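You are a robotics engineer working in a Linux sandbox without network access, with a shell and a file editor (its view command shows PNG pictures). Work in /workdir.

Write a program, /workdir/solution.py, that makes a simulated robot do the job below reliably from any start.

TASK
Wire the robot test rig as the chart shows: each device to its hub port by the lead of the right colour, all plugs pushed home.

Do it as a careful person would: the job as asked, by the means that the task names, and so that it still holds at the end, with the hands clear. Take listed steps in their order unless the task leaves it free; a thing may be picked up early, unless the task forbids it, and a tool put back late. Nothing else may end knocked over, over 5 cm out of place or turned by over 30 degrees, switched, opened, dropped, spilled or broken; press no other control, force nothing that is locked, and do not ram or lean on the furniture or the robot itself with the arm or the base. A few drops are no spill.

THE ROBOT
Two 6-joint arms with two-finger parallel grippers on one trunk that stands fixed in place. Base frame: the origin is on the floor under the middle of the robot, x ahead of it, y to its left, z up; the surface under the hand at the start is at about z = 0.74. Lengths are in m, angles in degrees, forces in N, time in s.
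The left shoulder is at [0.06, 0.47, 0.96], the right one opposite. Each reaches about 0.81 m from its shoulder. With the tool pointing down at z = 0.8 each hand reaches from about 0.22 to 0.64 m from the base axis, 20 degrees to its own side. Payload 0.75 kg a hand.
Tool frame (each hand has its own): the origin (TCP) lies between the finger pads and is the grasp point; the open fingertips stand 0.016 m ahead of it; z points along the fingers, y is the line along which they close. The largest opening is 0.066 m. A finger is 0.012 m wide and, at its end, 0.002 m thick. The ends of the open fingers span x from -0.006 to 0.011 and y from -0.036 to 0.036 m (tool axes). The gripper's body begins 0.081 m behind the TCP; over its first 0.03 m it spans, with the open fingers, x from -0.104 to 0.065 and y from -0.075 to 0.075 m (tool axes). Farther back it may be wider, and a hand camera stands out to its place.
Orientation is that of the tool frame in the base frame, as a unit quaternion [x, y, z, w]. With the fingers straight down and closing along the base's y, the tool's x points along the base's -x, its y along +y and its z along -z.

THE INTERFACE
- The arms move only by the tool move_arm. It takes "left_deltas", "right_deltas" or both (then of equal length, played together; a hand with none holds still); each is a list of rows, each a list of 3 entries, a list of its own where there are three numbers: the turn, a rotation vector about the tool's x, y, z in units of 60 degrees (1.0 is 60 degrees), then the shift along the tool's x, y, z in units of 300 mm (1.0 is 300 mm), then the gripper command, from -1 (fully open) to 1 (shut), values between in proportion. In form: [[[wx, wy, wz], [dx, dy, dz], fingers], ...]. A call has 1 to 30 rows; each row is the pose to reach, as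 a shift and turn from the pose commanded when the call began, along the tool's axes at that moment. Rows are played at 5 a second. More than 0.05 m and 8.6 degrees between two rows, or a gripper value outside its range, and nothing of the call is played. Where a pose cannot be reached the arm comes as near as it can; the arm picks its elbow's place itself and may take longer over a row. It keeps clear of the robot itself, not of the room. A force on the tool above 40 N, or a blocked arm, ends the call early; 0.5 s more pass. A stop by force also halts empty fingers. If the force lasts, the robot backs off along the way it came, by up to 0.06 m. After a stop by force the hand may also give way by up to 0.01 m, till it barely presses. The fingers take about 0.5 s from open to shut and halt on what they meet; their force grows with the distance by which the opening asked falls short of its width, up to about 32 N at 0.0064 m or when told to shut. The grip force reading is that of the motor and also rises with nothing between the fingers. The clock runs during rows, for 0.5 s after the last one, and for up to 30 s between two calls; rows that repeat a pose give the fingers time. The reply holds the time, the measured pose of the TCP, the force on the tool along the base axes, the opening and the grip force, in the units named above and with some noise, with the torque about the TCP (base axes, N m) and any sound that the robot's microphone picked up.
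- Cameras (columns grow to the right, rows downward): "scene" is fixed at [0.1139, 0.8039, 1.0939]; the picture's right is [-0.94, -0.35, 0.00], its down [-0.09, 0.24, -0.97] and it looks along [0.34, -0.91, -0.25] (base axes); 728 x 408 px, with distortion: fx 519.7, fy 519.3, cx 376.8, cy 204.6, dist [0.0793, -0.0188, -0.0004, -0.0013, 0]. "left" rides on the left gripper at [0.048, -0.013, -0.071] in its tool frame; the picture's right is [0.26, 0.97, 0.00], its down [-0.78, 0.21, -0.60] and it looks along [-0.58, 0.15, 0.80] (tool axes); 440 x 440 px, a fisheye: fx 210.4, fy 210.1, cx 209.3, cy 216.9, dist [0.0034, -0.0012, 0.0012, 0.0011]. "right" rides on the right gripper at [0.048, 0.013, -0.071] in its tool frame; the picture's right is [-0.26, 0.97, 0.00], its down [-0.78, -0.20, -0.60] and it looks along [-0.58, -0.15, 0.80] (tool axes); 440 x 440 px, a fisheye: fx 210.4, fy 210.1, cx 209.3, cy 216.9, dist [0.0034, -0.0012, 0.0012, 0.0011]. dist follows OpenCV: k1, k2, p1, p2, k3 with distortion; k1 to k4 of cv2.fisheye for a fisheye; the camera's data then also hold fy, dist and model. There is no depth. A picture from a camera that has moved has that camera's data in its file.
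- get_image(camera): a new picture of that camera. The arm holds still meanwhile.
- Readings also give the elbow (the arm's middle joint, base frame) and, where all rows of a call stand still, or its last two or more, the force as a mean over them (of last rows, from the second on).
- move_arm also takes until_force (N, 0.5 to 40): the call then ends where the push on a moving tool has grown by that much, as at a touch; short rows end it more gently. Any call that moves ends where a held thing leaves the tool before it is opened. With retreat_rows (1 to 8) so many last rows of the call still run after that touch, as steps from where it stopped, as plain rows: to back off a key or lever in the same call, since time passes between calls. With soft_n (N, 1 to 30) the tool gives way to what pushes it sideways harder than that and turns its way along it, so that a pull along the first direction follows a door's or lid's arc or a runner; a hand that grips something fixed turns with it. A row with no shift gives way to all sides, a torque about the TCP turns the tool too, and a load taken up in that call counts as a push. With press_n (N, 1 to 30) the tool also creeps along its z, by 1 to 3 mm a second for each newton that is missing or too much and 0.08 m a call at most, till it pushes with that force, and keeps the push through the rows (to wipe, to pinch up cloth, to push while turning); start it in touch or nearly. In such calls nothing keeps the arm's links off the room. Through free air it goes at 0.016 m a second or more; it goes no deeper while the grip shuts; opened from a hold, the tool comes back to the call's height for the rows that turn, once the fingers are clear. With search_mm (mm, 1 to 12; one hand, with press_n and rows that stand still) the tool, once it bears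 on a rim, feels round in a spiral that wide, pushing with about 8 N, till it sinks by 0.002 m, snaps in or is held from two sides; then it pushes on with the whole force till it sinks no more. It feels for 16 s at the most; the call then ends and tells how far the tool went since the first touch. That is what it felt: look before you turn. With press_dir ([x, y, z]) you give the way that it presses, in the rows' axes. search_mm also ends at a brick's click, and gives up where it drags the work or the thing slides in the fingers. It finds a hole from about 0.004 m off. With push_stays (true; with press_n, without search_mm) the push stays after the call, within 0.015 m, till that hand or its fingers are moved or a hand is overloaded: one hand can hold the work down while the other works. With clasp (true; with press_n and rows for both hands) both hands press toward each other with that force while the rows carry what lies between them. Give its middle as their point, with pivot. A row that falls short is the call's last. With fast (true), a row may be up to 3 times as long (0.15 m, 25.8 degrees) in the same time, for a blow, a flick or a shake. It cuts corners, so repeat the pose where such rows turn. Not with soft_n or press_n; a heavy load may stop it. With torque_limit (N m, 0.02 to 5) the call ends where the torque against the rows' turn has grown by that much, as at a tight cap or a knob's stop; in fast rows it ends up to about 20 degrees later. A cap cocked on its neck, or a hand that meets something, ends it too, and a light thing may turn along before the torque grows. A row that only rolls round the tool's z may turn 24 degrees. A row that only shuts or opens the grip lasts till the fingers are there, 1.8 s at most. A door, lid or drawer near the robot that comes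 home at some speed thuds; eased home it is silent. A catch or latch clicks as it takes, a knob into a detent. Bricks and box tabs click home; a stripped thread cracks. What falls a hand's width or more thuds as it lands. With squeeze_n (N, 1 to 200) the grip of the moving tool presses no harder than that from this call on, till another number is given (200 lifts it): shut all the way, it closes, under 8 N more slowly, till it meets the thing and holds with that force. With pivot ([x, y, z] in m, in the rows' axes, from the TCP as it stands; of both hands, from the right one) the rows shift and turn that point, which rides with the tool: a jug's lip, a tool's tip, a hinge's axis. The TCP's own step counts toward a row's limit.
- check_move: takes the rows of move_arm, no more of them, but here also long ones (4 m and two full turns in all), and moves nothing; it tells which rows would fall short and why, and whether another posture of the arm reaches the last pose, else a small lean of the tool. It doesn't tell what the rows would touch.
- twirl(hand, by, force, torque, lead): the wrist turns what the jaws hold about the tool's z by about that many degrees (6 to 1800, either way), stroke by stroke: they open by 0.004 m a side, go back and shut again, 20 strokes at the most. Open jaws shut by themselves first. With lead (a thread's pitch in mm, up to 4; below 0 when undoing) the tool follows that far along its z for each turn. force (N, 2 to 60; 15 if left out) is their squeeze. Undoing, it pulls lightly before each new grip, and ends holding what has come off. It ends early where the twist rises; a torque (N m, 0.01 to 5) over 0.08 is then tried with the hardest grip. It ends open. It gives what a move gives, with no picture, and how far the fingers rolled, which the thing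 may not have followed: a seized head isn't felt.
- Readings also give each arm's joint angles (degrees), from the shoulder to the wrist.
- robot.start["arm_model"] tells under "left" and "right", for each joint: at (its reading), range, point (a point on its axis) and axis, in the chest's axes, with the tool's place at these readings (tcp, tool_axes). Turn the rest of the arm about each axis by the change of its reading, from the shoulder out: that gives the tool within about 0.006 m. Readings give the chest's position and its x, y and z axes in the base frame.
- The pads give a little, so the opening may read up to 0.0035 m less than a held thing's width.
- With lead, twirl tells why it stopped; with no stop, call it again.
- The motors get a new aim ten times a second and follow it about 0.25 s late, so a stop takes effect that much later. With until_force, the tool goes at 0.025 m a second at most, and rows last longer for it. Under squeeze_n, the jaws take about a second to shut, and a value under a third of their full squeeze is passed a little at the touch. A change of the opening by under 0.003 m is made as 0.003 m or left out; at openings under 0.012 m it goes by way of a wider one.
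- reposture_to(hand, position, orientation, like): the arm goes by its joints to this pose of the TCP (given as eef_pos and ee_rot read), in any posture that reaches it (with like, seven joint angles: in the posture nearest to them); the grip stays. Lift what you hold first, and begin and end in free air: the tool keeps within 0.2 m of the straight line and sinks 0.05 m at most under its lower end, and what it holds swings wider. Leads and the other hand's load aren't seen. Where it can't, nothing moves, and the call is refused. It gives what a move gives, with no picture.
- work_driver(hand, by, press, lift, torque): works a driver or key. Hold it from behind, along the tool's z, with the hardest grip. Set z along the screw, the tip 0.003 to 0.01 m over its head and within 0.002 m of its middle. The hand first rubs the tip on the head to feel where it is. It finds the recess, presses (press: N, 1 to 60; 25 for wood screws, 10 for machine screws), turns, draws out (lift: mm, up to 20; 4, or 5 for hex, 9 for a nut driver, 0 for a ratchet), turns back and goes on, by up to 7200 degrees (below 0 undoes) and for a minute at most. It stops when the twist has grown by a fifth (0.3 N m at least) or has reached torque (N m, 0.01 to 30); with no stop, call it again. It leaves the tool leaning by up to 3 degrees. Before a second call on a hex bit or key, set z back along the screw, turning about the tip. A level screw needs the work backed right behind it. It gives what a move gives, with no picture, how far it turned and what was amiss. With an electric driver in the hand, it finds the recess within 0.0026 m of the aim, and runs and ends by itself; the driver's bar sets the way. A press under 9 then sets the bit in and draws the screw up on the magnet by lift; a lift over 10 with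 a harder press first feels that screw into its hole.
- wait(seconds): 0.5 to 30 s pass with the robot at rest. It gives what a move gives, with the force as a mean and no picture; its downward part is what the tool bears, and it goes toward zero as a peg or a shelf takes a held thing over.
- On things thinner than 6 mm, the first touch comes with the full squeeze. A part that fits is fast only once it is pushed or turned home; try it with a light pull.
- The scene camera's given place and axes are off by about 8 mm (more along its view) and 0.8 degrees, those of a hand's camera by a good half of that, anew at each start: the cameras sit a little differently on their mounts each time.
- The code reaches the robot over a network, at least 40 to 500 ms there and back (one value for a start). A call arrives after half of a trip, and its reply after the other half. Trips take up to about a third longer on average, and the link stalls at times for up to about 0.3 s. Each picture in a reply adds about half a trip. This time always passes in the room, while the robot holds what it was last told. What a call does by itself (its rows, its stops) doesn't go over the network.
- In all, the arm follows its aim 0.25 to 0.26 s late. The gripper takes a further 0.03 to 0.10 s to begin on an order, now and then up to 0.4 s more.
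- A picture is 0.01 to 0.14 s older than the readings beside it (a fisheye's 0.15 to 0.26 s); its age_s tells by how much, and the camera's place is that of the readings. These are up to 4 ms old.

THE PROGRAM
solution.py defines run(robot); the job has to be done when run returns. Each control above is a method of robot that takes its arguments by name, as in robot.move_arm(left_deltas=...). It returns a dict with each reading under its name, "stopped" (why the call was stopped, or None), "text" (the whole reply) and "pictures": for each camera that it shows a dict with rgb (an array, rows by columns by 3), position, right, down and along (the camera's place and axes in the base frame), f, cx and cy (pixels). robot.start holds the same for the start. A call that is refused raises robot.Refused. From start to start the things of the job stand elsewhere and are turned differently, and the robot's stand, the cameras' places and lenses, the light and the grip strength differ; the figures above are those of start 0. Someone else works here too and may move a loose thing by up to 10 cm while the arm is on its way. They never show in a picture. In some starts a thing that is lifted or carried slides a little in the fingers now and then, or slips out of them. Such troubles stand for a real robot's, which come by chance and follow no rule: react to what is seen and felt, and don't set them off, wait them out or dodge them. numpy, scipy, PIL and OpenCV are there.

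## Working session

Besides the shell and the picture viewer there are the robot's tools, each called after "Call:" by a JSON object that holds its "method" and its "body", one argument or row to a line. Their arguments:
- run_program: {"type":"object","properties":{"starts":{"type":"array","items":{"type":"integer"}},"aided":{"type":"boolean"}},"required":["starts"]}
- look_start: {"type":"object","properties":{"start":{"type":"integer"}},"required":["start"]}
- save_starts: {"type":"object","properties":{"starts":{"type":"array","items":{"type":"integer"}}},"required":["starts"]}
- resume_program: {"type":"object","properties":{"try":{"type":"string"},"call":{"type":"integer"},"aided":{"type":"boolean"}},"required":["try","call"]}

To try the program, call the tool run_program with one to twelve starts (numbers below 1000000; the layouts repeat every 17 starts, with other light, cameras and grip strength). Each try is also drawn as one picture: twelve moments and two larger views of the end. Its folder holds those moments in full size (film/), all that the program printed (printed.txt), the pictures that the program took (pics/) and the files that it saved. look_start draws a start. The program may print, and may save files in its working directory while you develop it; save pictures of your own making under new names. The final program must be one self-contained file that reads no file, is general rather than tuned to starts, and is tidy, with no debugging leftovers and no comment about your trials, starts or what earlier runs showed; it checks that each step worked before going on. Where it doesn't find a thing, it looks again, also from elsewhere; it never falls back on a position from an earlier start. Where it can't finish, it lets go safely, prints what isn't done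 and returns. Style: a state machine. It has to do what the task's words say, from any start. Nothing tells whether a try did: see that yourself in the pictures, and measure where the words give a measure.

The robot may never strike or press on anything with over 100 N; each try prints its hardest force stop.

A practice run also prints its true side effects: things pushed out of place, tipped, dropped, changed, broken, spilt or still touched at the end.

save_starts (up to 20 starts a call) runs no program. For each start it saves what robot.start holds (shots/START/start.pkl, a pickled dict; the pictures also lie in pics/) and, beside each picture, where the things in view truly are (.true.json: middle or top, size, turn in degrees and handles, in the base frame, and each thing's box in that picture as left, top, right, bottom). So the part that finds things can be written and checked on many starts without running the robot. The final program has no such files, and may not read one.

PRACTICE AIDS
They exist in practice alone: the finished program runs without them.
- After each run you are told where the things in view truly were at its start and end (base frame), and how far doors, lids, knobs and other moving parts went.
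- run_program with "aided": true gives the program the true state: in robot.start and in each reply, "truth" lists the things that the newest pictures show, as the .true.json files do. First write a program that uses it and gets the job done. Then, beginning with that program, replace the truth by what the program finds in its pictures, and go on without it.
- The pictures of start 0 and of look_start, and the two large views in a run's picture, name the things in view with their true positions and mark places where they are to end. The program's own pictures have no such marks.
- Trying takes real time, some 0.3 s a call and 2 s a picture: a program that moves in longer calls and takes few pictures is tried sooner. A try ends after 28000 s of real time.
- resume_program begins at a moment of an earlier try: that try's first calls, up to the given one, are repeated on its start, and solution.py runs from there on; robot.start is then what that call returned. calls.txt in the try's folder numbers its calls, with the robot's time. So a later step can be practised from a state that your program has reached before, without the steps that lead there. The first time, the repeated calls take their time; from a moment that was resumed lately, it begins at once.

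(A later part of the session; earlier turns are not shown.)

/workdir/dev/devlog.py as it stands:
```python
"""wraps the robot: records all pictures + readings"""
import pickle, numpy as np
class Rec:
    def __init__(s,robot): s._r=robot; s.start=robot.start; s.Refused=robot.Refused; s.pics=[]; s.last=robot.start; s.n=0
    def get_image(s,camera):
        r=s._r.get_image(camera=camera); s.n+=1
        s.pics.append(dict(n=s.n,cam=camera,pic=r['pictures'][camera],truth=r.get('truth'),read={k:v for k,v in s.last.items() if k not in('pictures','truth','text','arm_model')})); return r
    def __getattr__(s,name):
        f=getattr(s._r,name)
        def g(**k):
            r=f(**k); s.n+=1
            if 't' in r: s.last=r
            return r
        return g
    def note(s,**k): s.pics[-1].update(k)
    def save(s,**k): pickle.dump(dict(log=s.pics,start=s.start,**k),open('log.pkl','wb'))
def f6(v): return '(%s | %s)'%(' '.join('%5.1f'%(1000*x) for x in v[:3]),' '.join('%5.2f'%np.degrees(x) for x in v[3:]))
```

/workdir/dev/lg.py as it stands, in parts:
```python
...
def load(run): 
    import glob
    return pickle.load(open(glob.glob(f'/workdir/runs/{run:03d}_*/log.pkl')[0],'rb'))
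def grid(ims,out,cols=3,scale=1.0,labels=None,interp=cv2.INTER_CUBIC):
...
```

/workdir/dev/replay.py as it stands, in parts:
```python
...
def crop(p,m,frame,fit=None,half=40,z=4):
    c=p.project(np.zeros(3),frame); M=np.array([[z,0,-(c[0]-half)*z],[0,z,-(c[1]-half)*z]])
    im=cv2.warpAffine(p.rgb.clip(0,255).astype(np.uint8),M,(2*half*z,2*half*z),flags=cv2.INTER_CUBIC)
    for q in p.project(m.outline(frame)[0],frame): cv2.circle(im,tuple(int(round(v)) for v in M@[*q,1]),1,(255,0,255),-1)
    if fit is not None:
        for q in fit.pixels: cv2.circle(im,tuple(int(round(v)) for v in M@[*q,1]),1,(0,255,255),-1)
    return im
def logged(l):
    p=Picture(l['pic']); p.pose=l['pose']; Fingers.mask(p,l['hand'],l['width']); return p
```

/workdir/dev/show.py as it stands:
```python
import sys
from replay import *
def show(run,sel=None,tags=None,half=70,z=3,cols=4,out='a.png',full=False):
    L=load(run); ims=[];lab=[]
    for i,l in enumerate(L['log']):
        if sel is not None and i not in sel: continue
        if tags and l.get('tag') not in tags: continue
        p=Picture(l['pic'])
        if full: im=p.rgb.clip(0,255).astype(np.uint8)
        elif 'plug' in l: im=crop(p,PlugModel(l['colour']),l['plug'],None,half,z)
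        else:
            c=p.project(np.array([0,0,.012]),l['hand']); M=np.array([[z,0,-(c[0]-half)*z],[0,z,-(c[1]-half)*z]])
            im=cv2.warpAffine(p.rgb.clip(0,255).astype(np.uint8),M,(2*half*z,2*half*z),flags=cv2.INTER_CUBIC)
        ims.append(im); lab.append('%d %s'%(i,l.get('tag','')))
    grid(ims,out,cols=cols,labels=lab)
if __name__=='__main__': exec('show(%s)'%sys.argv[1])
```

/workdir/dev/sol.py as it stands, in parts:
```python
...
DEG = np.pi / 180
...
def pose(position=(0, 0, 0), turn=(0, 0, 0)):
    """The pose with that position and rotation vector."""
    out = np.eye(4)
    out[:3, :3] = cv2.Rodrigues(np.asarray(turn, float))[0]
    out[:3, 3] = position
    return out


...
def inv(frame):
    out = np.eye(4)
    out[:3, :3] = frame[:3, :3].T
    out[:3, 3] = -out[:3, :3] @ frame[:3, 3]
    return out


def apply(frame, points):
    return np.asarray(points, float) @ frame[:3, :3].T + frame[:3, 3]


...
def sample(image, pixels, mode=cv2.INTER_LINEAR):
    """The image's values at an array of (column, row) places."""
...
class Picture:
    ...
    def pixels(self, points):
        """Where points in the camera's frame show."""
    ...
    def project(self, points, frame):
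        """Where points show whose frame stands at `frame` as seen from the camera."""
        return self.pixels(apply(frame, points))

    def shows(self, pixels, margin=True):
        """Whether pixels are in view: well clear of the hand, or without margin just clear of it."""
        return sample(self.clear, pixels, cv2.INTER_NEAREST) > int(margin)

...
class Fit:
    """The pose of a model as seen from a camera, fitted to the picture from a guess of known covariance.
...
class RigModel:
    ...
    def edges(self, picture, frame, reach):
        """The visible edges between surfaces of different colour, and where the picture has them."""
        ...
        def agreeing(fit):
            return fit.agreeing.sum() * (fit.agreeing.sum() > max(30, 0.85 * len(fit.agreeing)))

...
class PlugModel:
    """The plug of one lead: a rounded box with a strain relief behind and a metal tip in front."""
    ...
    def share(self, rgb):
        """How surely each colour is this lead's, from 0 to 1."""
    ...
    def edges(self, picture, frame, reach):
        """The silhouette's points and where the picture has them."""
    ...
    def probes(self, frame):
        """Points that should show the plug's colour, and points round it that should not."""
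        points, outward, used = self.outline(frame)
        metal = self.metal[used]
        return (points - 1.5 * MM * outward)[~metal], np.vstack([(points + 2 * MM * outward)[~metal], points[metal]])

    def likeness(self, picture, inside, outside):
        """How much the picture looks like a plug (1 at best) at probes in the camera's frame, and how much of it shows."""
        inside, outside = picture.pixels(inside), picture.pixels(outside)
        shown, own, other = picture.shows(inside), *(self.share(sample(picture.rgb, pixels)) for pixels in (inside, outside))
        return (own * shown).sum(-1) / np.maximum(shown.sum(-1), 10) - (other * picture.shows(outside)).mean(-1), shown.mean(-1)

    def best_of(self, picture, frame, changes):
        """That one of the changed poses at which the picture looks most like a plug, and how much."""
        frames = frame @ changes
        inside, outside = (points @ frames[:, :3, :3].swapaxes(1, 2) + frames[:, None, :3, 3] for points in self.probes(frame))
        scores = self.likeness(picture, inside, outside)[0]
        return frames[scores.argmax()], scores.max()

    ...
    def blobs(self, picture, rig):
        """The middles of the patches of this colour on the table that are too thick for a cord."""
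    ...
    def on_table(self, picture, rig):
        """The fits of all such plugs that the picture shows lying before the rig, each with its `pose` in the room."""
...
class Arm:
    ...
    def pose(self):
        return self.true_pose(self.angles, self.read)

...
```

```bash
cd /workdir/dev; sed -i "s|glob.glob(f'/workdir/runs/{run:03d}_\*/log.pkl')\[0\]|glob.glob(f'/workdir/runs/{int(str(run).split(\".\")[0]):03d}_start{(str(run).split(\".\")+[\"*\"])[1]}/log.pkl')[0]|" lg.py; head -6 lg.py; python show.py "'16.2',[43,44,45,46,47,48],full=True,cols=3"; ls ../runs/016_start2 ../runs/016_start2/film
```

```text
import pickle, numpy as np, cv2
from PIL import Image, ImageDraw
def load(run): 
    import glob
    return pickle.load(open(glob.glob(f'/workdir/runs/{int(str(run).split(".")[0]):03d}_start{(str(run).split(".")+["*"])[1]}/log.pkl')[0],'rb'))
def grid(ims,out,cols=3,scale=1.0,labels=None,interp=cv2.INTER_CUBIC):
../runs/016_start2:
calls.txt
film
film.png
log.pkl
pics
printed.txt
solution.py

../runs/016_start2/film:
00_0s.png
01_25s.png
02_54s.png
03_77s.png
04_100s.png
05_128s.png
06_172s.png
07_219s.png
08_272s.png
09_337s.png
10_421s.png
11_503s.png
```

View /workdir/v/a.png

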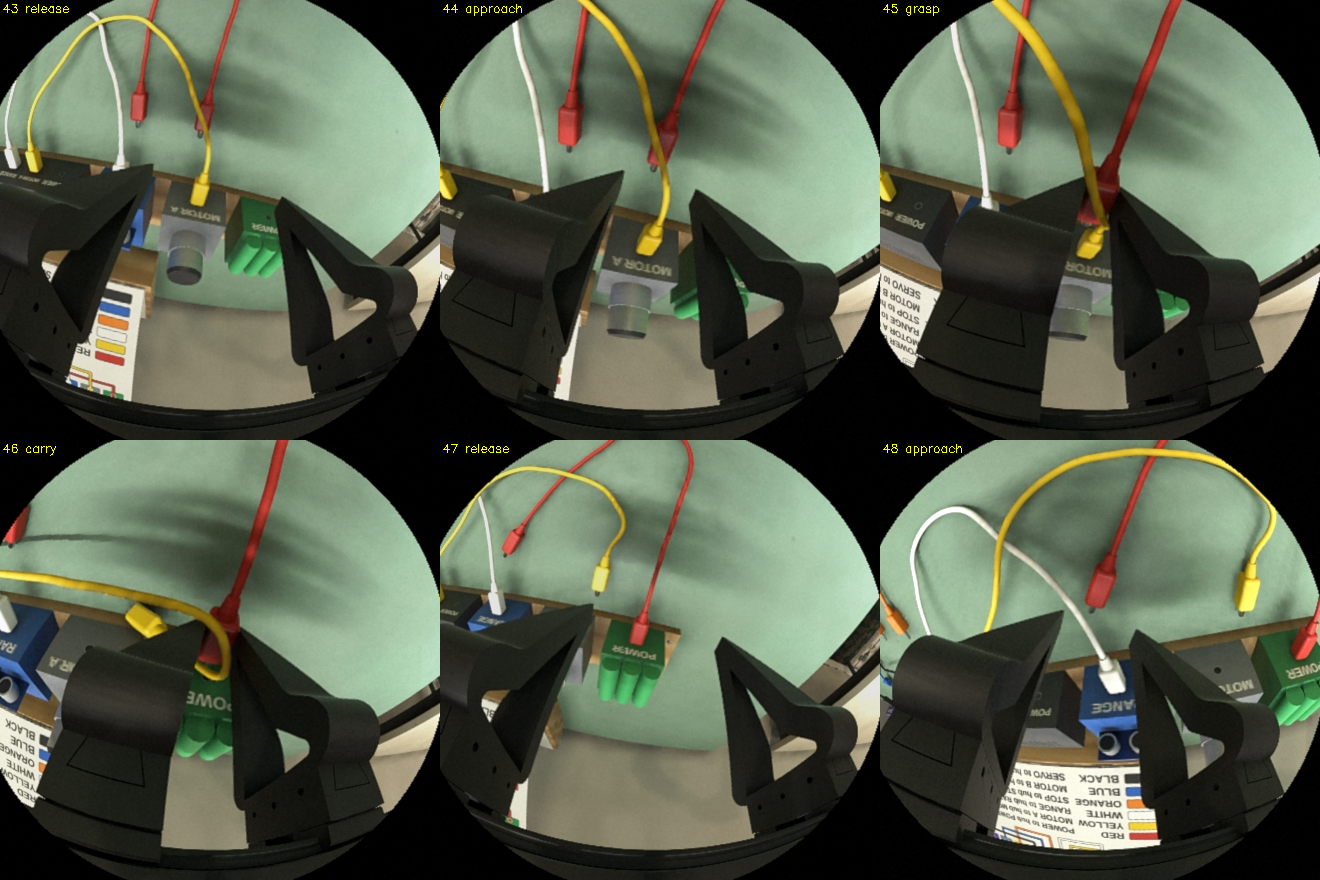

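```bash
cd /workdir/dev; python show.py "'16.4',[49,50,58,59,60,61,66,67,68,69,70,71],full=True,cols=4"; python - <<'E'
from PIL import Image
im=Image.open('/workdir/v/a.png'); im.resize((im.width*4//5,im.height*4//5),Image.LANCZOS).save('/workdir/v/a.png')
E
```

```text
(no output)
```

View /workdir/v/a.png

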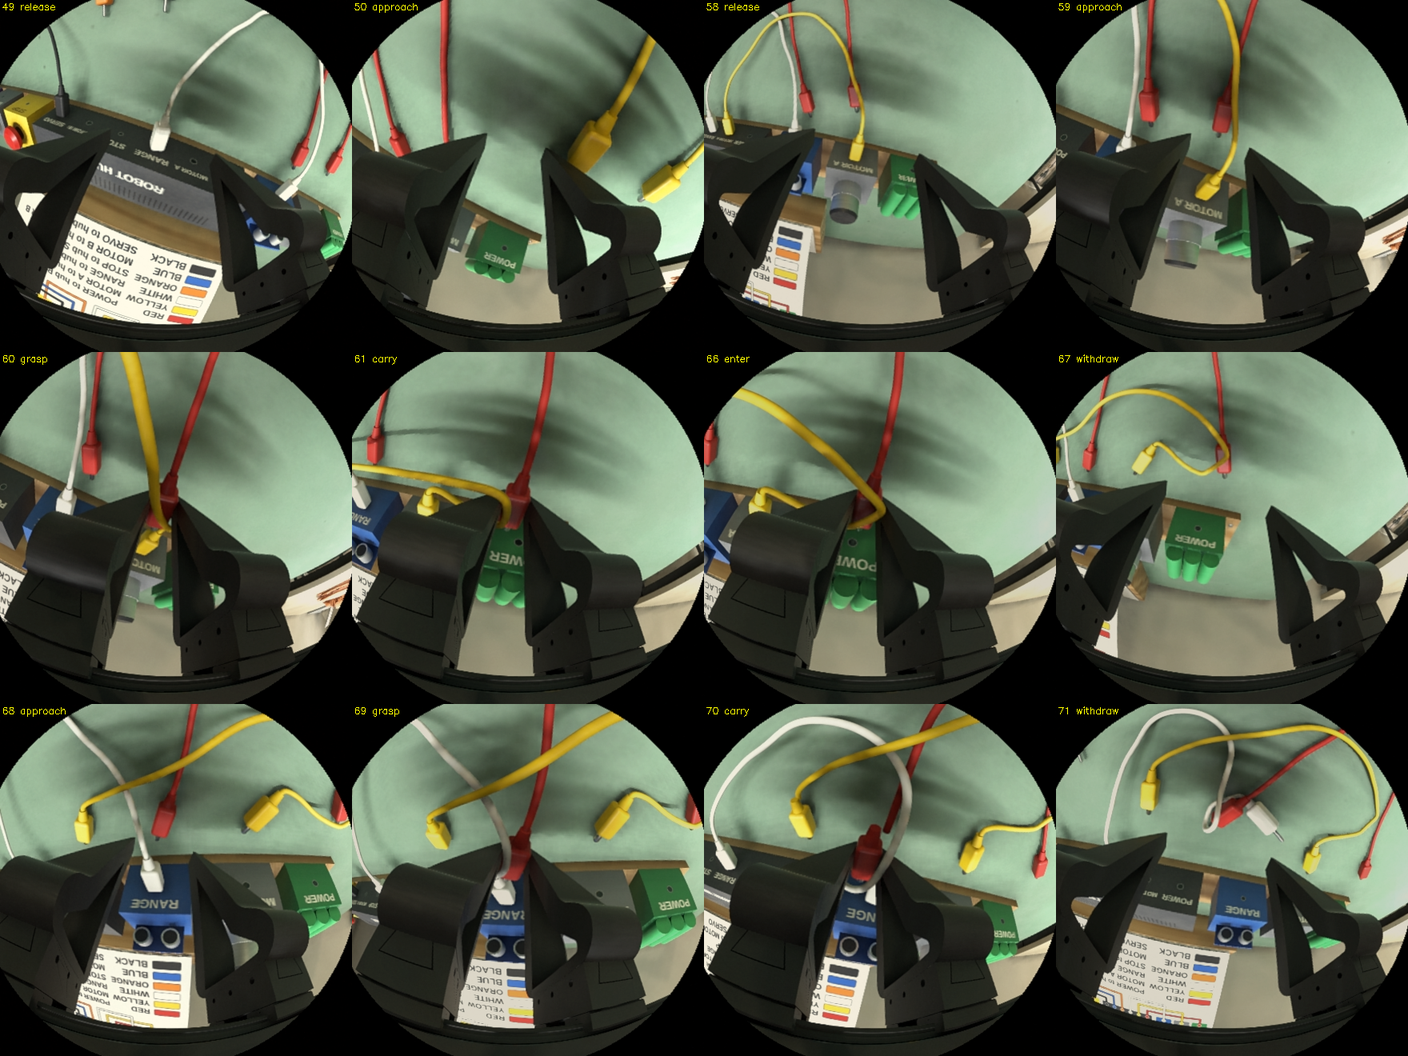

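View /workdir/runs/016_start6/film.png

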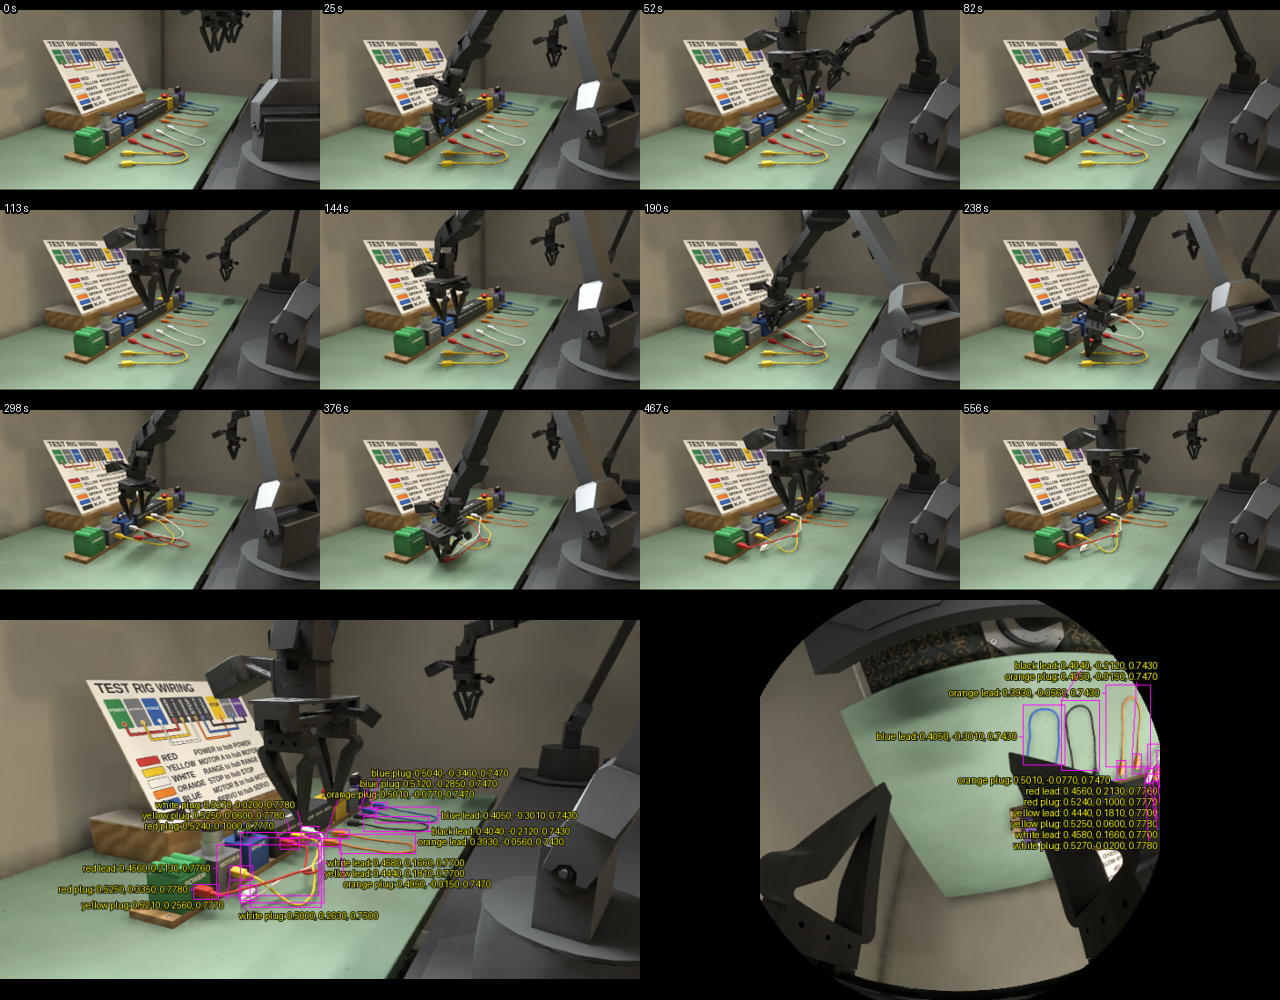

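```bash
cd /workdir/runs; grep -v "hold True" 016_start6/printed.txt | cut -c1-130 | head -24; cd ../dev; python - <<'E'
from replay import *
np.set_printoptions(precision=3,suppress=True,linewidth=200)
L=load('16.6')
for m in L['moves'][14:22]:
    print(m['side'],m['call'],m['n'],m['read'][:3,3],m['cmd'][:3,3],np.degrees(m['q']).round())
print(L['start']['arm_model']['left']['range'])
ims=[]
for i in (7,8,9,17,18,19):
    l=L['log'][i]; p=logged(l)
    g=0.002
    X,Y=np.meshgrid(np.arange(0.65,0.0,-g),np.arange(0.8,-0.8,-g),indexing='ij')
    P=np.stack([X,Y,0*X+0.74],-1); px=p.project(P,inv(p.pose)); im=sample(p.rgb,px)*p.shows(px)[...,None]
    ims.append(im)
im=np.max(ims,axis=0).clip(0,255).astype(np.uint8).copy()
for x in np.arange(0.1,0.65,0.1): cv2.line(im,(0,int((0.65-x)/g)),(800,int((0.65-x)/g)),(255,255,0),1)
for y in np.arange(-0.7,0.8,0.1): cv2.line(im,(int((0.8-y)/g),0),(int((0.8-y)/g),325),(255,255,0),1)
grid([im],'a.png',scale=1.6)
E
```

```text
survey [c0-44 p19] [541.8   0.3 739.9]{'red': 2, 'yellow': 2, 'white': 3, 'orange': 2, 'blue': 2, 'black': 0}
choose [c44-44 p19] 
      off [  2.5 -27.    0.8] [ 48.  65.  16.   0. 100.  44.]
      off [ -2.  -13.8  -8.3] [  9. -17. 129.  -0.  71.   5.]
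      off [  0.1 -16.9  -1.9] [ 29.   4. 122.   0.  55.  24.]
      off [ -0.  -14.7  -2. ] [  1.  -3. 130.   0.  53.  -4.]
search [c44-64 p28] 
choose [c64-64 p28] black -> 5 at [ 224.8 -417.9] -16
      off [ 11.2 -21.5  32.8] [ 24. -24. 165. -27.  28.  57.]
approach [c64-66 p29] right pitch 20 roll 0 cost 20 at [ 224.8 -417.9] -16
choose [c66-66 p29] black -> 5 at [ 224.8 -417.9] -16
      off [ -4.5 -15.4   4.7] [21. 19. 99.  2. 64. 16.]
      off [  4.5 -13.6   1.7] [  1.  17. 103.   1.  63.  -4.]
      off [ -4.7 -16.1   4.3] [38. 33. 76.  0. 74. 33.]
      off [ -0.9 -27.4   2.9] [ 48.  67.  11.   1. 104.  44.]
      off [ 15.9 -31.4   2.4] [  4. -14. 124.   0.  74.  -0.]
      off [ -7.4 -33.   -0.4] [ 26.   3. 124.   1.  57.  21.]
      off [  6.2 -30.5  -0.1] [ -2.  -0. 127.   0.  57.  -7.]
search [c66-86 p38] 
choose [c86-86 p38] black -> 5 at [ 225.4 -424.8] 2
      off [  5.2 -38.8  37. ] [  2. -26. 163.  -0.  32.  -4.]
approach [c86-88 p39] right pitch 15 roll 0 cost 26 at [ 225.4 -424.8] 2
choose [c88-88 p39] white -> 2 at [461.1 102.1] -18
      off [  7.7 -34.3  35. ] [  4. -18. 122.  -1.  80.  -1.]
right 25 1 [ 0.322 -0.299  0.861] [ 0.323 -0.3    0.859] [ 33.   4. 126.  -1.  49.  34.]
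right 27 1 [ 0.323 -0.299  0.86 ] [ 0.323 -0.3    0.859] [ 33.   5. 126.  -1.  49.  34.]
right 29 5 [ 0.439 -0.265  0.877] [ 0.445 -0.264  0.875] [ 34.  14. 112. -18.  39.  46.]
right 31 5 [ 0.442 -0.161  0.88 ] [ 0.443 -0.159  0.877] [ 42.  20. 102. -12.  36.  22.]
right 33 7 [ 0.444 -0.075  0.86 ] [ 0.444 -0.074  0.856] [ 54.  42.  67. -27.  68.  80.]
right 35 3 [ 0.468 -0.135  0.826] [ 0.473 -0.133  0.842] [ 45.  36.  84. -18.  49.  52.]
right 37 6 [ 0.469 -0.301  0.83 ] [ 0.474 -0.302  0.841] [ 26.  23. 106. -13.  41.  41.]
right 39 4 [ 0.429 -0.37   0.891] [ 0.435 -0.37   0.901] [ 15.  13. 107.   1.  61.  10.]
[[-175.0, 175.0], [-104.0, 70.0], [0.0, 0.0], [2.0, 178.0], [-175.0, 175.0], [-105.0, 126.0], [-175.0, 175.0]]
```

View /workdir/v/a.png

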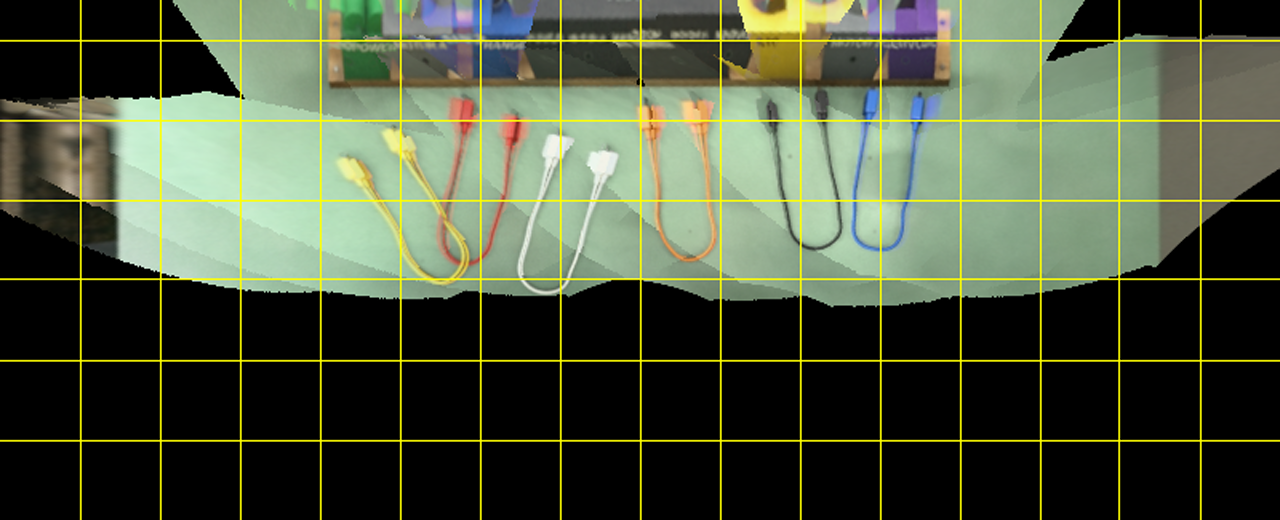

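```bash
cd /workdir/dev
python - <<'E'
from replay import *
m=PlugModel('black'); ims=[];lab=[]
for run,i in (('16.6',18),('16.4',18),('16.2',18),('15',62)):
    L=load(run); l=L['log'][i]; p=logged(l)
    sh=m.share(cv2.blur(p.rgb,(3,3)))
    ims+= [p.rgb.clip(0,255).astype(np.uint8)[:260],(np.dstack([sh]*3)*255).astype(np.uint8)[:260]]; lab+=[run,'']
    print(run,m.blobs(p,l['rig']).round(3).tolist(),[(f.pose[:2,3].round(3),round(f.likeness,2)) for f in m.on_table(p,l['rig'])])
grid(ims,'a.png',cols=2,scale=1.5,labels=lab)
E
grep -n "short\|reach" ../runs/016_start6/calls.txt | head; sed -n 45,48p ../runs/016_start6/calls.txt | cut -c1-300
```

```text
16.6 [[0.518, -0.226, 0.747]] []
16.4 [[0.479, -0.107, 0.747]] []
16.2 [[0.428, -0.256, 0.746], [0.401, -0.199, 0.746]] [(array([ 0.4  , -0.199]), np.float64(0.58))]
15 [[0.374, -0.215, 0.746], [0.383, -0.152, 0.746], [0.402, -0.214, 0.746]] []
45 73.8 s move_arm
46 73.9 s get_image
47 77.3 s move_arm
48 77.5 s get_image
```

View /workdir/v/a.png

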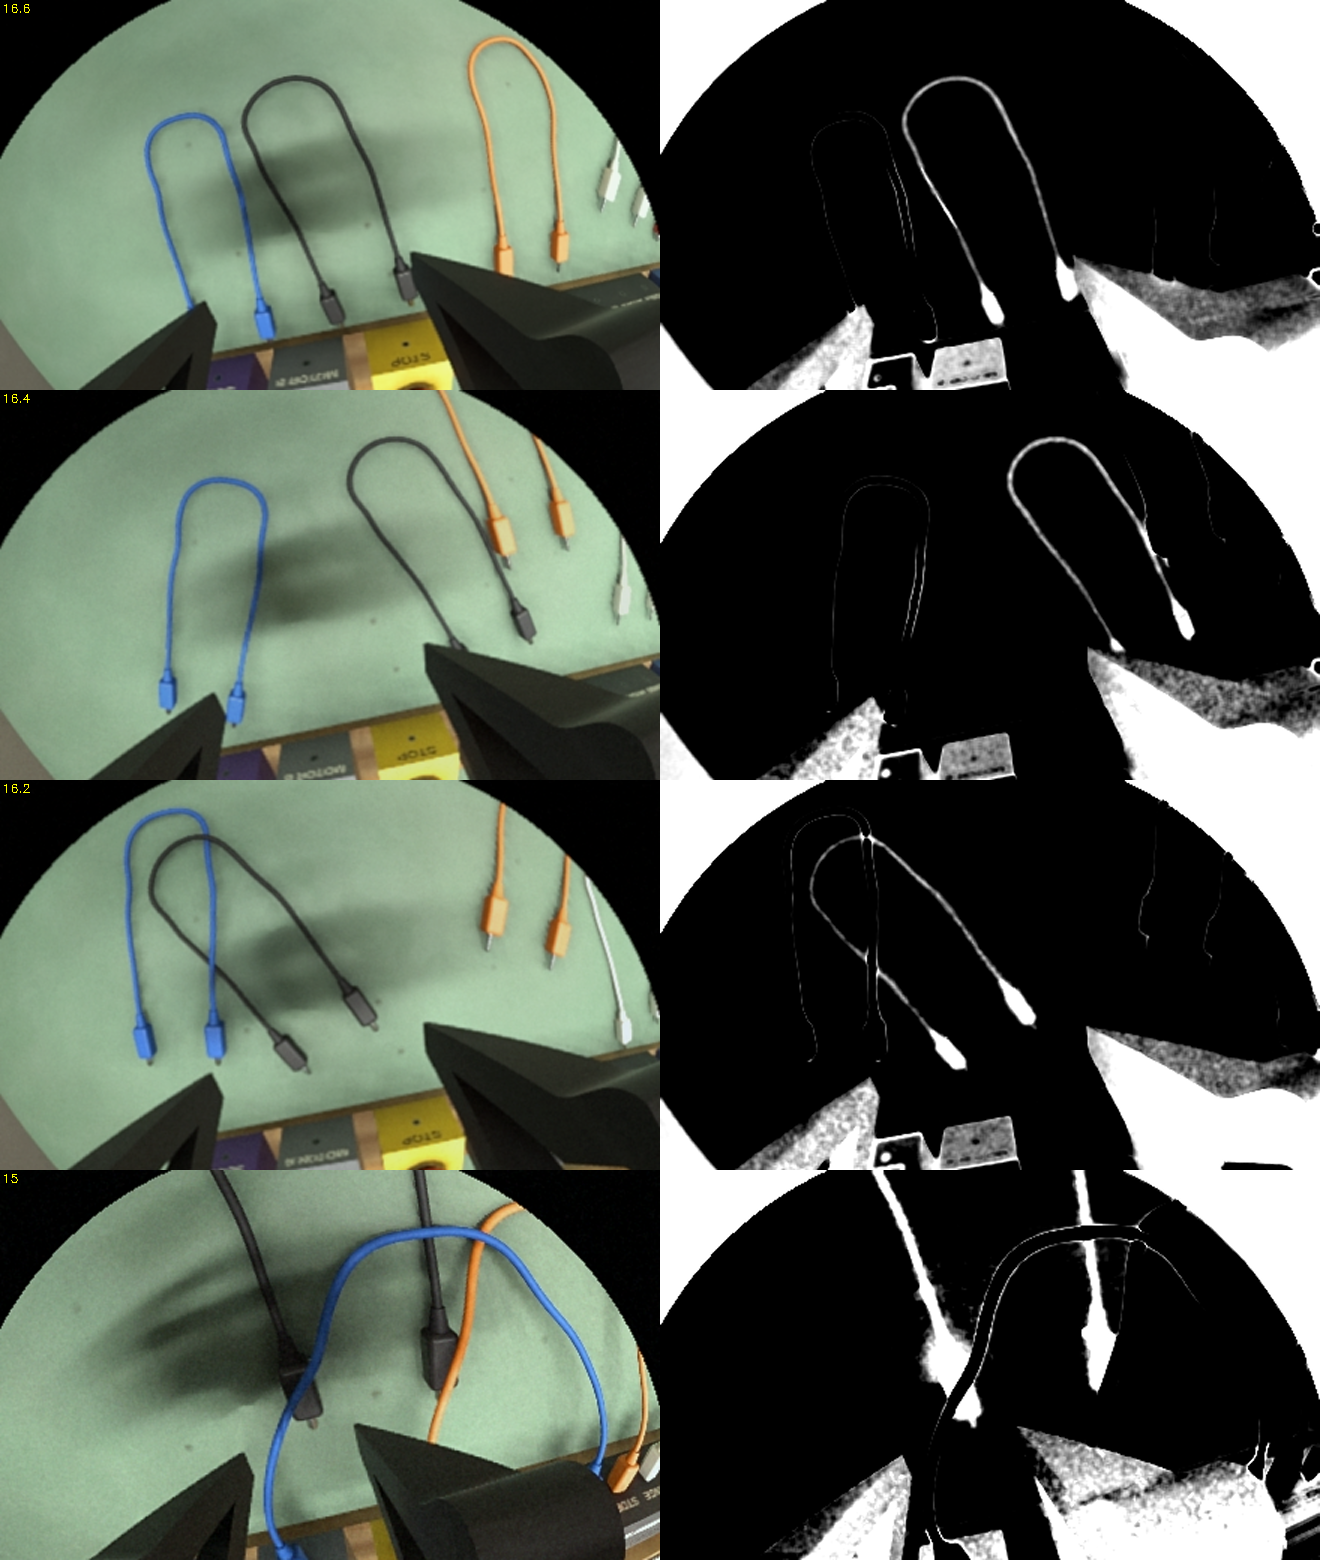

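```bash
cd /workdir/dev; cat > t_black.py <<'E'
from replay import *
import sys
m=PlugModel('black'); ims=[];lab=[]
for run,i in (('16.6',18),('16.6',19),('16.4',18),('16.4',19),('16.2',18),('16.2',19)):
    L=load(run); l=L['log'][i]; p=logged(l)
    for middle in m.blobs(p,l['rig']):
        trials = [m.best_of(p, inv(p.pose) @ pose(middle, (0, 0, yaw)), m.NEARBY) for yaw in np.arange(0, 360, 30) * DEG]
        best=int(np.argmax([s for _,s in trials]))
        fit = Fit(p, trials[best][0], m.LYING, lambda frame, reach: m.edges(p, frame, reach), (4,3,2))
        pr=[apply(fit.frame,q) for q in m.probes(fit.frame)]
        ins,out=(m.share(sample(p.rgb,p.pixels(q))) for q in pr)
        print(run,i,middle.round(3),round(trials[best][1],2),fit.agreeing.sum(),len(fit.agreeing),ins.mean().round(2),out.mean().round(2),m.likeness(p,*pr))
        ims.append(crop(p,m,fit.frame,fit,25,6))
grid(ims,'a.png',cols=4)
E
python t_black.py
```

```text
16.6 18 [ 0.518 -0.226  0.747] 0.56 58 63 0.38 0.05 (np.float64(0.32570258258231755), np.float64(1.0))
16.6 19 [ 0.507 -0.165  0.747] 0.67 12 15 0.56 0.44 (np.float64(0.5169802136146106), np.float64(0.4727272727272727))
16.4 18 [ 0.479 -0.107  0.747] 0.52 57 61 0.43 0.0 (np.float64(0.42078045632012867), np.float64(1.0))
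16.4 19 [ 0.5   -0.168  0.747] 0.54 60 61 0.41 0.01 (np.float64(0.4016623436128376), np.float64(1.0))
16.4 19 [ 0.479 -0.11   0.747] 0.63 64 65 0.54 0.01 (np.float64(0.5231992146490436), np.float64(1.0))
16.2 18 [ 0.428 -0.256  0.746] 0.57 60 65 0.47 0.01 (np.float64(0.4574534744024277), np.float64(1.0))
16.2 18 [ 0.401 -0.199  0.746] 0.6 76 78 0.6 0.02 (np.float64(0.5808341851965948), np.float64(1.0))
16.2 19 [ 0.423 -0.26   0.746] 0.45 51 63 0.31 0.04 (np.float64(0.28185447459590846), np.float64(1.0))
16.2 19 [ 0.399 -0.202  0.746] 0.54 47 63 0.51 0.02 (np.float64(0.48884964945415654), np.float64(1.0))
```

View /workdir/v/a.png

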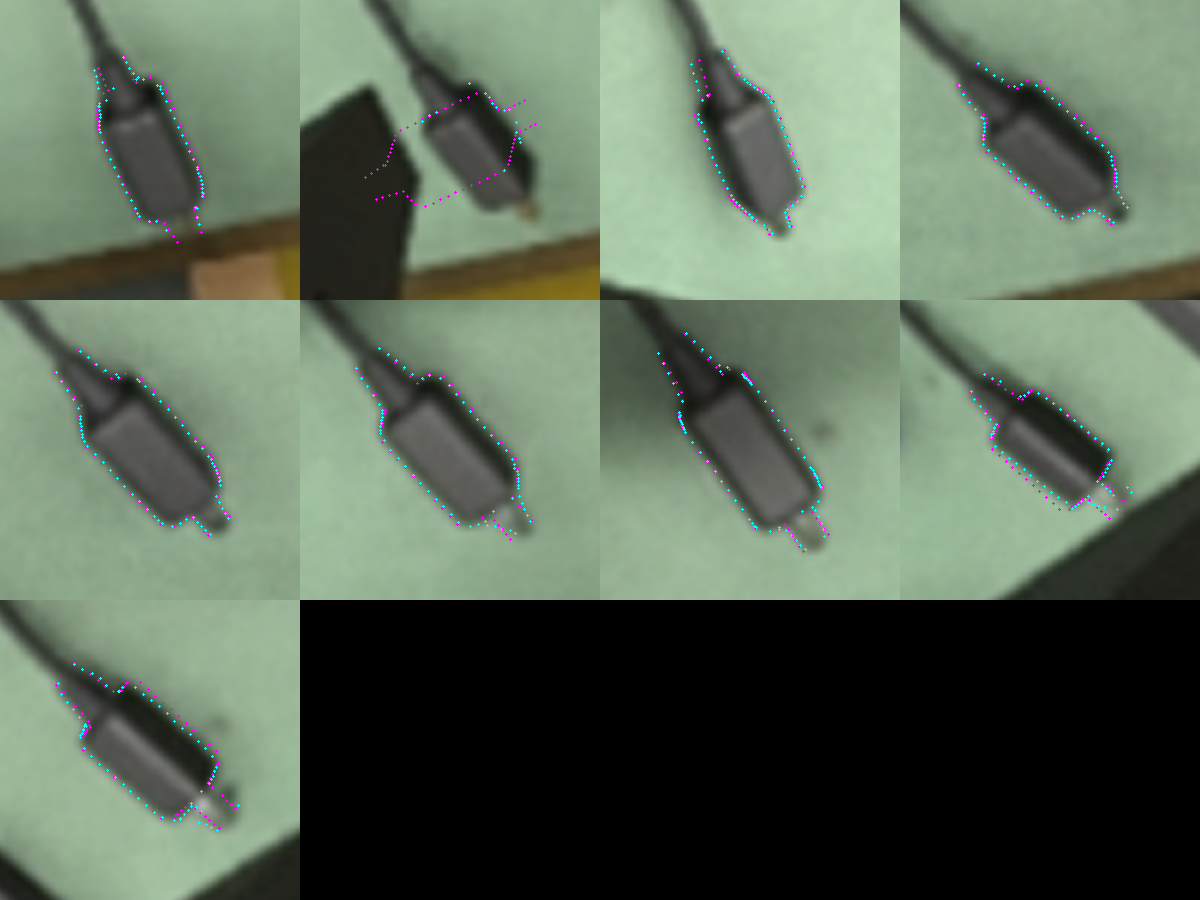

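```bash
cd /workdir/runs; grep -v "hold True" 016_start6/printed.txt | cut -c1-110 | sed -n 25,85p; cd ../dev; python - <<'E'
from replay import *
L=load('16.6')
for i,l in enumerate(L['log']):
    r=[(np.round(t['centre'],3).tolist(),t.get('yaw')) for t in (l['truth'] or []) if t['name']=='red plug']
    if r and i>38: print(i,l['tag'],r)
print([t for t in L['log'][60]['truth'] if t['name']=='red plug'][:1])
E
```

```text
approach [c88-91 p40] left pitch 15 roll 0 cost 6 at [461.4 102.8] -17
grasp [c91-98 p41] 
carry [c98-100 p42] 
enter [c100-104 p42] [ 3.5  0.1 -0.5]
    ! 106 None snap [-14.3   1.3  -4.2]
push [c104-106 p42] 
release [c106-111 p43] 
choose [c111-111 p43] white -> 8 at [445.2  44.6] -38
approach [c111-113 p44] left pitch 20 roll -20 cost 26 at [445.1  45.3] -38
grasp [c113-120 p45] 
carry [c120-122 p46] 
enter [c122-126 p46] [ 3.6  0.4 -0.3]
    ! 128 None snap [-16.1   3.6  -0.9]
push [c126-128 p46] 
release [c128-133 p47] 
choose [c133-133 p47] yellow -> 7 at [469.2 292.6] 27
approach [c133-135 p48] left pitch 20 roll -10 cost 14 at [468.6 292.8] 29
grasp [c135-142 p49] 
carry [c142-144 p50] 
enter [c144-149 p50] [ 4.1  0.2 -1.3]
    ! 151 None snap [-16.2   3.9  -0.8]
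push [c149-151 p50] 
release [c151-156 p51] 
choose [c156-156 p51] yellow -> 1 at [433.8 315.5] 71
approach [c156-158 p52] left pitch 15 roll 0 cost 1 at [434.5 313.2] 72
grasp [c158-165 p53] 
carry [c165-167 p54] 
enter [c167-172 p54] [ 3.8 -0.2  0.1]
    ! 175 None snap [-13.7  -1.4  -3.3]
push [c172-175 p54] 
release [c175-180 p55] 
choose [c180-180 p55] red -> 0 at [501.3 179.6] 19
approach [c180-182 p56] left pitch 15 roll 0 cost 1 at [501.3 179.6] 19
choose [c182-182 p56] red -> 6 at [492.1 134.1] -22
approach [c182-184 p57] left pitch 15 roll 0 cost 2 at [492.6 134.6] -22
grasp [c184-191 p58] 
carry [c191-193 p59] 
enter [c193-198 p59] [ 4.1 -0.1 -1.5]
    ! 200 None snap [-14.9   2.9  -1.5]
push [c198-200 p59] 
release [c200-205 p60] 
choose [c205-205 p60] red -> 0 at [508.2 176.6] 28
approach [c205-207 p61] left pitch 15 roll 0 cost 1 at [507.9 176.6] 30
      off [ -7.6   2.6 -28.2] [ 39.  46.  74. -16.  60.  79.]
grasp [c207-214 p62] 
    ! 215 stopped in row 5 (left hand): the force on the tool passed its limit a pop [-3.4  2.4  0.1]
      off [  -8.5 -129.8    4.9] [ 36.  36.  90. -16.  45.  65.]
carry [c214-216 p63] 
      off [  4.2 -10.8   4.9] [ 20.  30. 104.  -8.  33.  29.]
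enter [c216-221 p63] [ 3.4 -0.1  1.4]
push [c221-228 p63] 
set_down [c228-229 p63] 
withdraw [c229-233 p64] 
choose [c233-233 p64] red -> 0 at [449.8 322.3] 46
approach [c233-235 p65] left pitch 15 roll 0 cost 1 at [450.1 322.6] 47
grasp [c235-242 p66] 
carry [c242-244 p67] 
enter [c244-249 p67] [ 2.4 -0.9 -0.7]
    ! 252 None snap [-19.9   1.5  -1.4]
push [c249-252 p67] 
release [c252-257 p68] 
39 approach [([0.501, 0.213, 0.747], -99.0), ([0.482, 0.154, 0.747], -100.0)]
40 approach [([0.501, 0.213, 0.747], -99.0), ([0.482, 0.154, 0.747], -100.0)]
41 grasp [([0.501, 0.213, 0.747], -99.0), ([0.482, 0.154, 0.747], -100.0)]
42 carry [([0.501, 0.213, 0.747], -99.0), ([0.482, 0.154, 0.747], -100.0)]
43 release [([0.501, 0.213, 0.747], -99.0), ([0.482, 0.154, 0.747], -100.0)]
44 approach [([0.501, 0.213, 0.747], -99.0), ([0.482, 0.154, 0.747], -100.0)]
45 grasp [([0.501, 0.213, 0.747], -99.0), ([0.482, 0.154, 0.747], -100.0)]
46 carry [([0.501, 0.213, 0.747], -99.0), ([0.482, 0.154, 0.747], -100.0)]
47 release [([0.501, 0.213, 0.747], -99.0), ([0.482, 0.154, 0.747], -100.0)]
48 approach [([0.501, 0.213, 0.747], -99.0), ([0.482, 0.154, 0.747], -100.0)]
49 grasp [([0.502, 0.211, 0.75], -101.0), ([0.482, 0.153, 0.747], -100.0)]
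50 carry [([0.498, 0.181, 0.747], 109.0), ([0.488, 0.135, 0.748], 67.0)]
51 release [([0.498, 0.18, 0.747], 109.0), ([0.488, 0.135, 0.748], 67.0)]
52 approach [([0.498, 0.18, 0.747], 109.0), ([0.488, 0.135, 0.748], 67.0)]
53 grasp [([0.499, 0.181, 0.748], 109.0), ([0.489, 0.135, 0.747], 67.0)]
54 carry [([0.498, 0.181, 0.747], 110.0), ([0.488, 0.135, 0.748], 68.0)]
55 release [([0.498, 0.181, 0.747], 110.0), ([0.488, 0.135, 0.748], 68.0)]
56 approach [([0.498, 0.181, 0.747], 110.0), ([0.488, 0.135, 0.748], 68.0)]
57 approach [([0.498, 0.181, 0.747], 110.0), ([0.488, 0.135, 0.748], 68.0)]
58 grasp [([0.49, 0.177, 0.755], 116.0), ([0.49, 0.135, 0.794], 69.0)]
59 carry [([0.497, 0.176, 0.749], 115.0), ([0.498, 0.1, 0.781], 90.0)]
60 release [([0.504, 0.176, 0.748], 119.0), ([0.524, 0.1, 0.777], 90.0)]
61 approach [([0.504, 0.176, 0.748], 119.0), ([0.524, 0.1, 0.777], 90.0)]
62 grasp [([0.497, 0.178, 0.77], 119.0), ([0.524, 0.1, 0.777], 89.0)]
63 carry [([0.488, 0.203, 0.783], 106.0), ([0.524, 0.1, 0.777], 89.0)]
64 withdraw [([0.447, 0.323, 0.747], 136.0), ([0.524, 0.1, 0.777], 89.0)]
65 approach [([0.447, 0.323, 0.747], 136.0), ([0.524, 0.1, 0.777], 89.0)]
66 grasp [([0.445, 0.323, 0.796], 137.0), ([0.524, 0.1, 0.777], 89.0)]
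67 carry [([0.499, 0.33, 0.777], 91.0), ([0.524, 0.1, 0.777], 89.0)]
68 release [([0.525, 0.335, 0.778], 90.0), ([0.524, 0.1, 0.777], 89.0)]
69 approach [([0.525, 0.335, 0.778], 90.0), ([0.524, 0.1, 0.777], 89.0)]
70 withdraw [([0.525, 0.335, 0.778], 90.0), ([0.524, 0.1, 0.777], 89.0)]
71 approach [([0.525, 0.335, 0.778], 90.0), ([0.524, 0.1, 0.777], 89.0)]
72 withdraw [([0.525, 0.335, 0.778], 90.0), ([0.524, 0.1, 0.777], 89.0)]
73 approach [([0.525, 0.335, 0.778], 90.0), ([0.524, 0.1, 0.777], 89.0)]
74 withdraw [([0.525, 0.335, 0.778], 90.0), ([0.524, 0.1, 0.777], 89.0)]
75 approach [([0.525, 0.335, 0.778], 90.0), ([0.524, 0.1, 0.777], 89.0)]
76 withdraw [([0.525, 0.335, 0.778], 90.0), ([0.524, 0.1, 0.777], 89.0)]
77 approach [([0.525, 0.335, 0.778], 90.0), ([0.524, 0.1, 0.777], 89.0)]
78 withdraw [([0.525, 0.335, 0.778], 90.0), ([0.524, 0.1, 0.777], 89.0)]
79 approach [([0.525, 0.335, 0.778], 90.0), ([0.524, 0.1, 0.777], 89.0)]
80 withdraw [([0.525, 0.335, 0.778], 90.0), ([0.524, 0.1, 0.777], 89.0)]
81 approach [([0.525, 0.335, 0.778], 90.0), ([0.524, 0.1, 0.777], 89.0)]
82 withdraw [([0.525, 0.335, 0.778], 90.0), ([0.524, 0.1, 0.777], 89.0)]
83 approach [([0.525, 0.335, 0.778], 90.0), ([0.524, 0.1, 0.777], 89.0)]
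84 withdraw [([0.525, 0.335, 0.778], 90.0), ([0.524, 0.1, 0.777], 89.0)]
[{'name': 'red plug', 'centre': [0.504, 0.176, 0.748], 'size': [0.014, 0.014, 0.048], 'yaw': 119.0, 'tilt': 86, 'foot_top_z': [0.739, 0.757]}]
```

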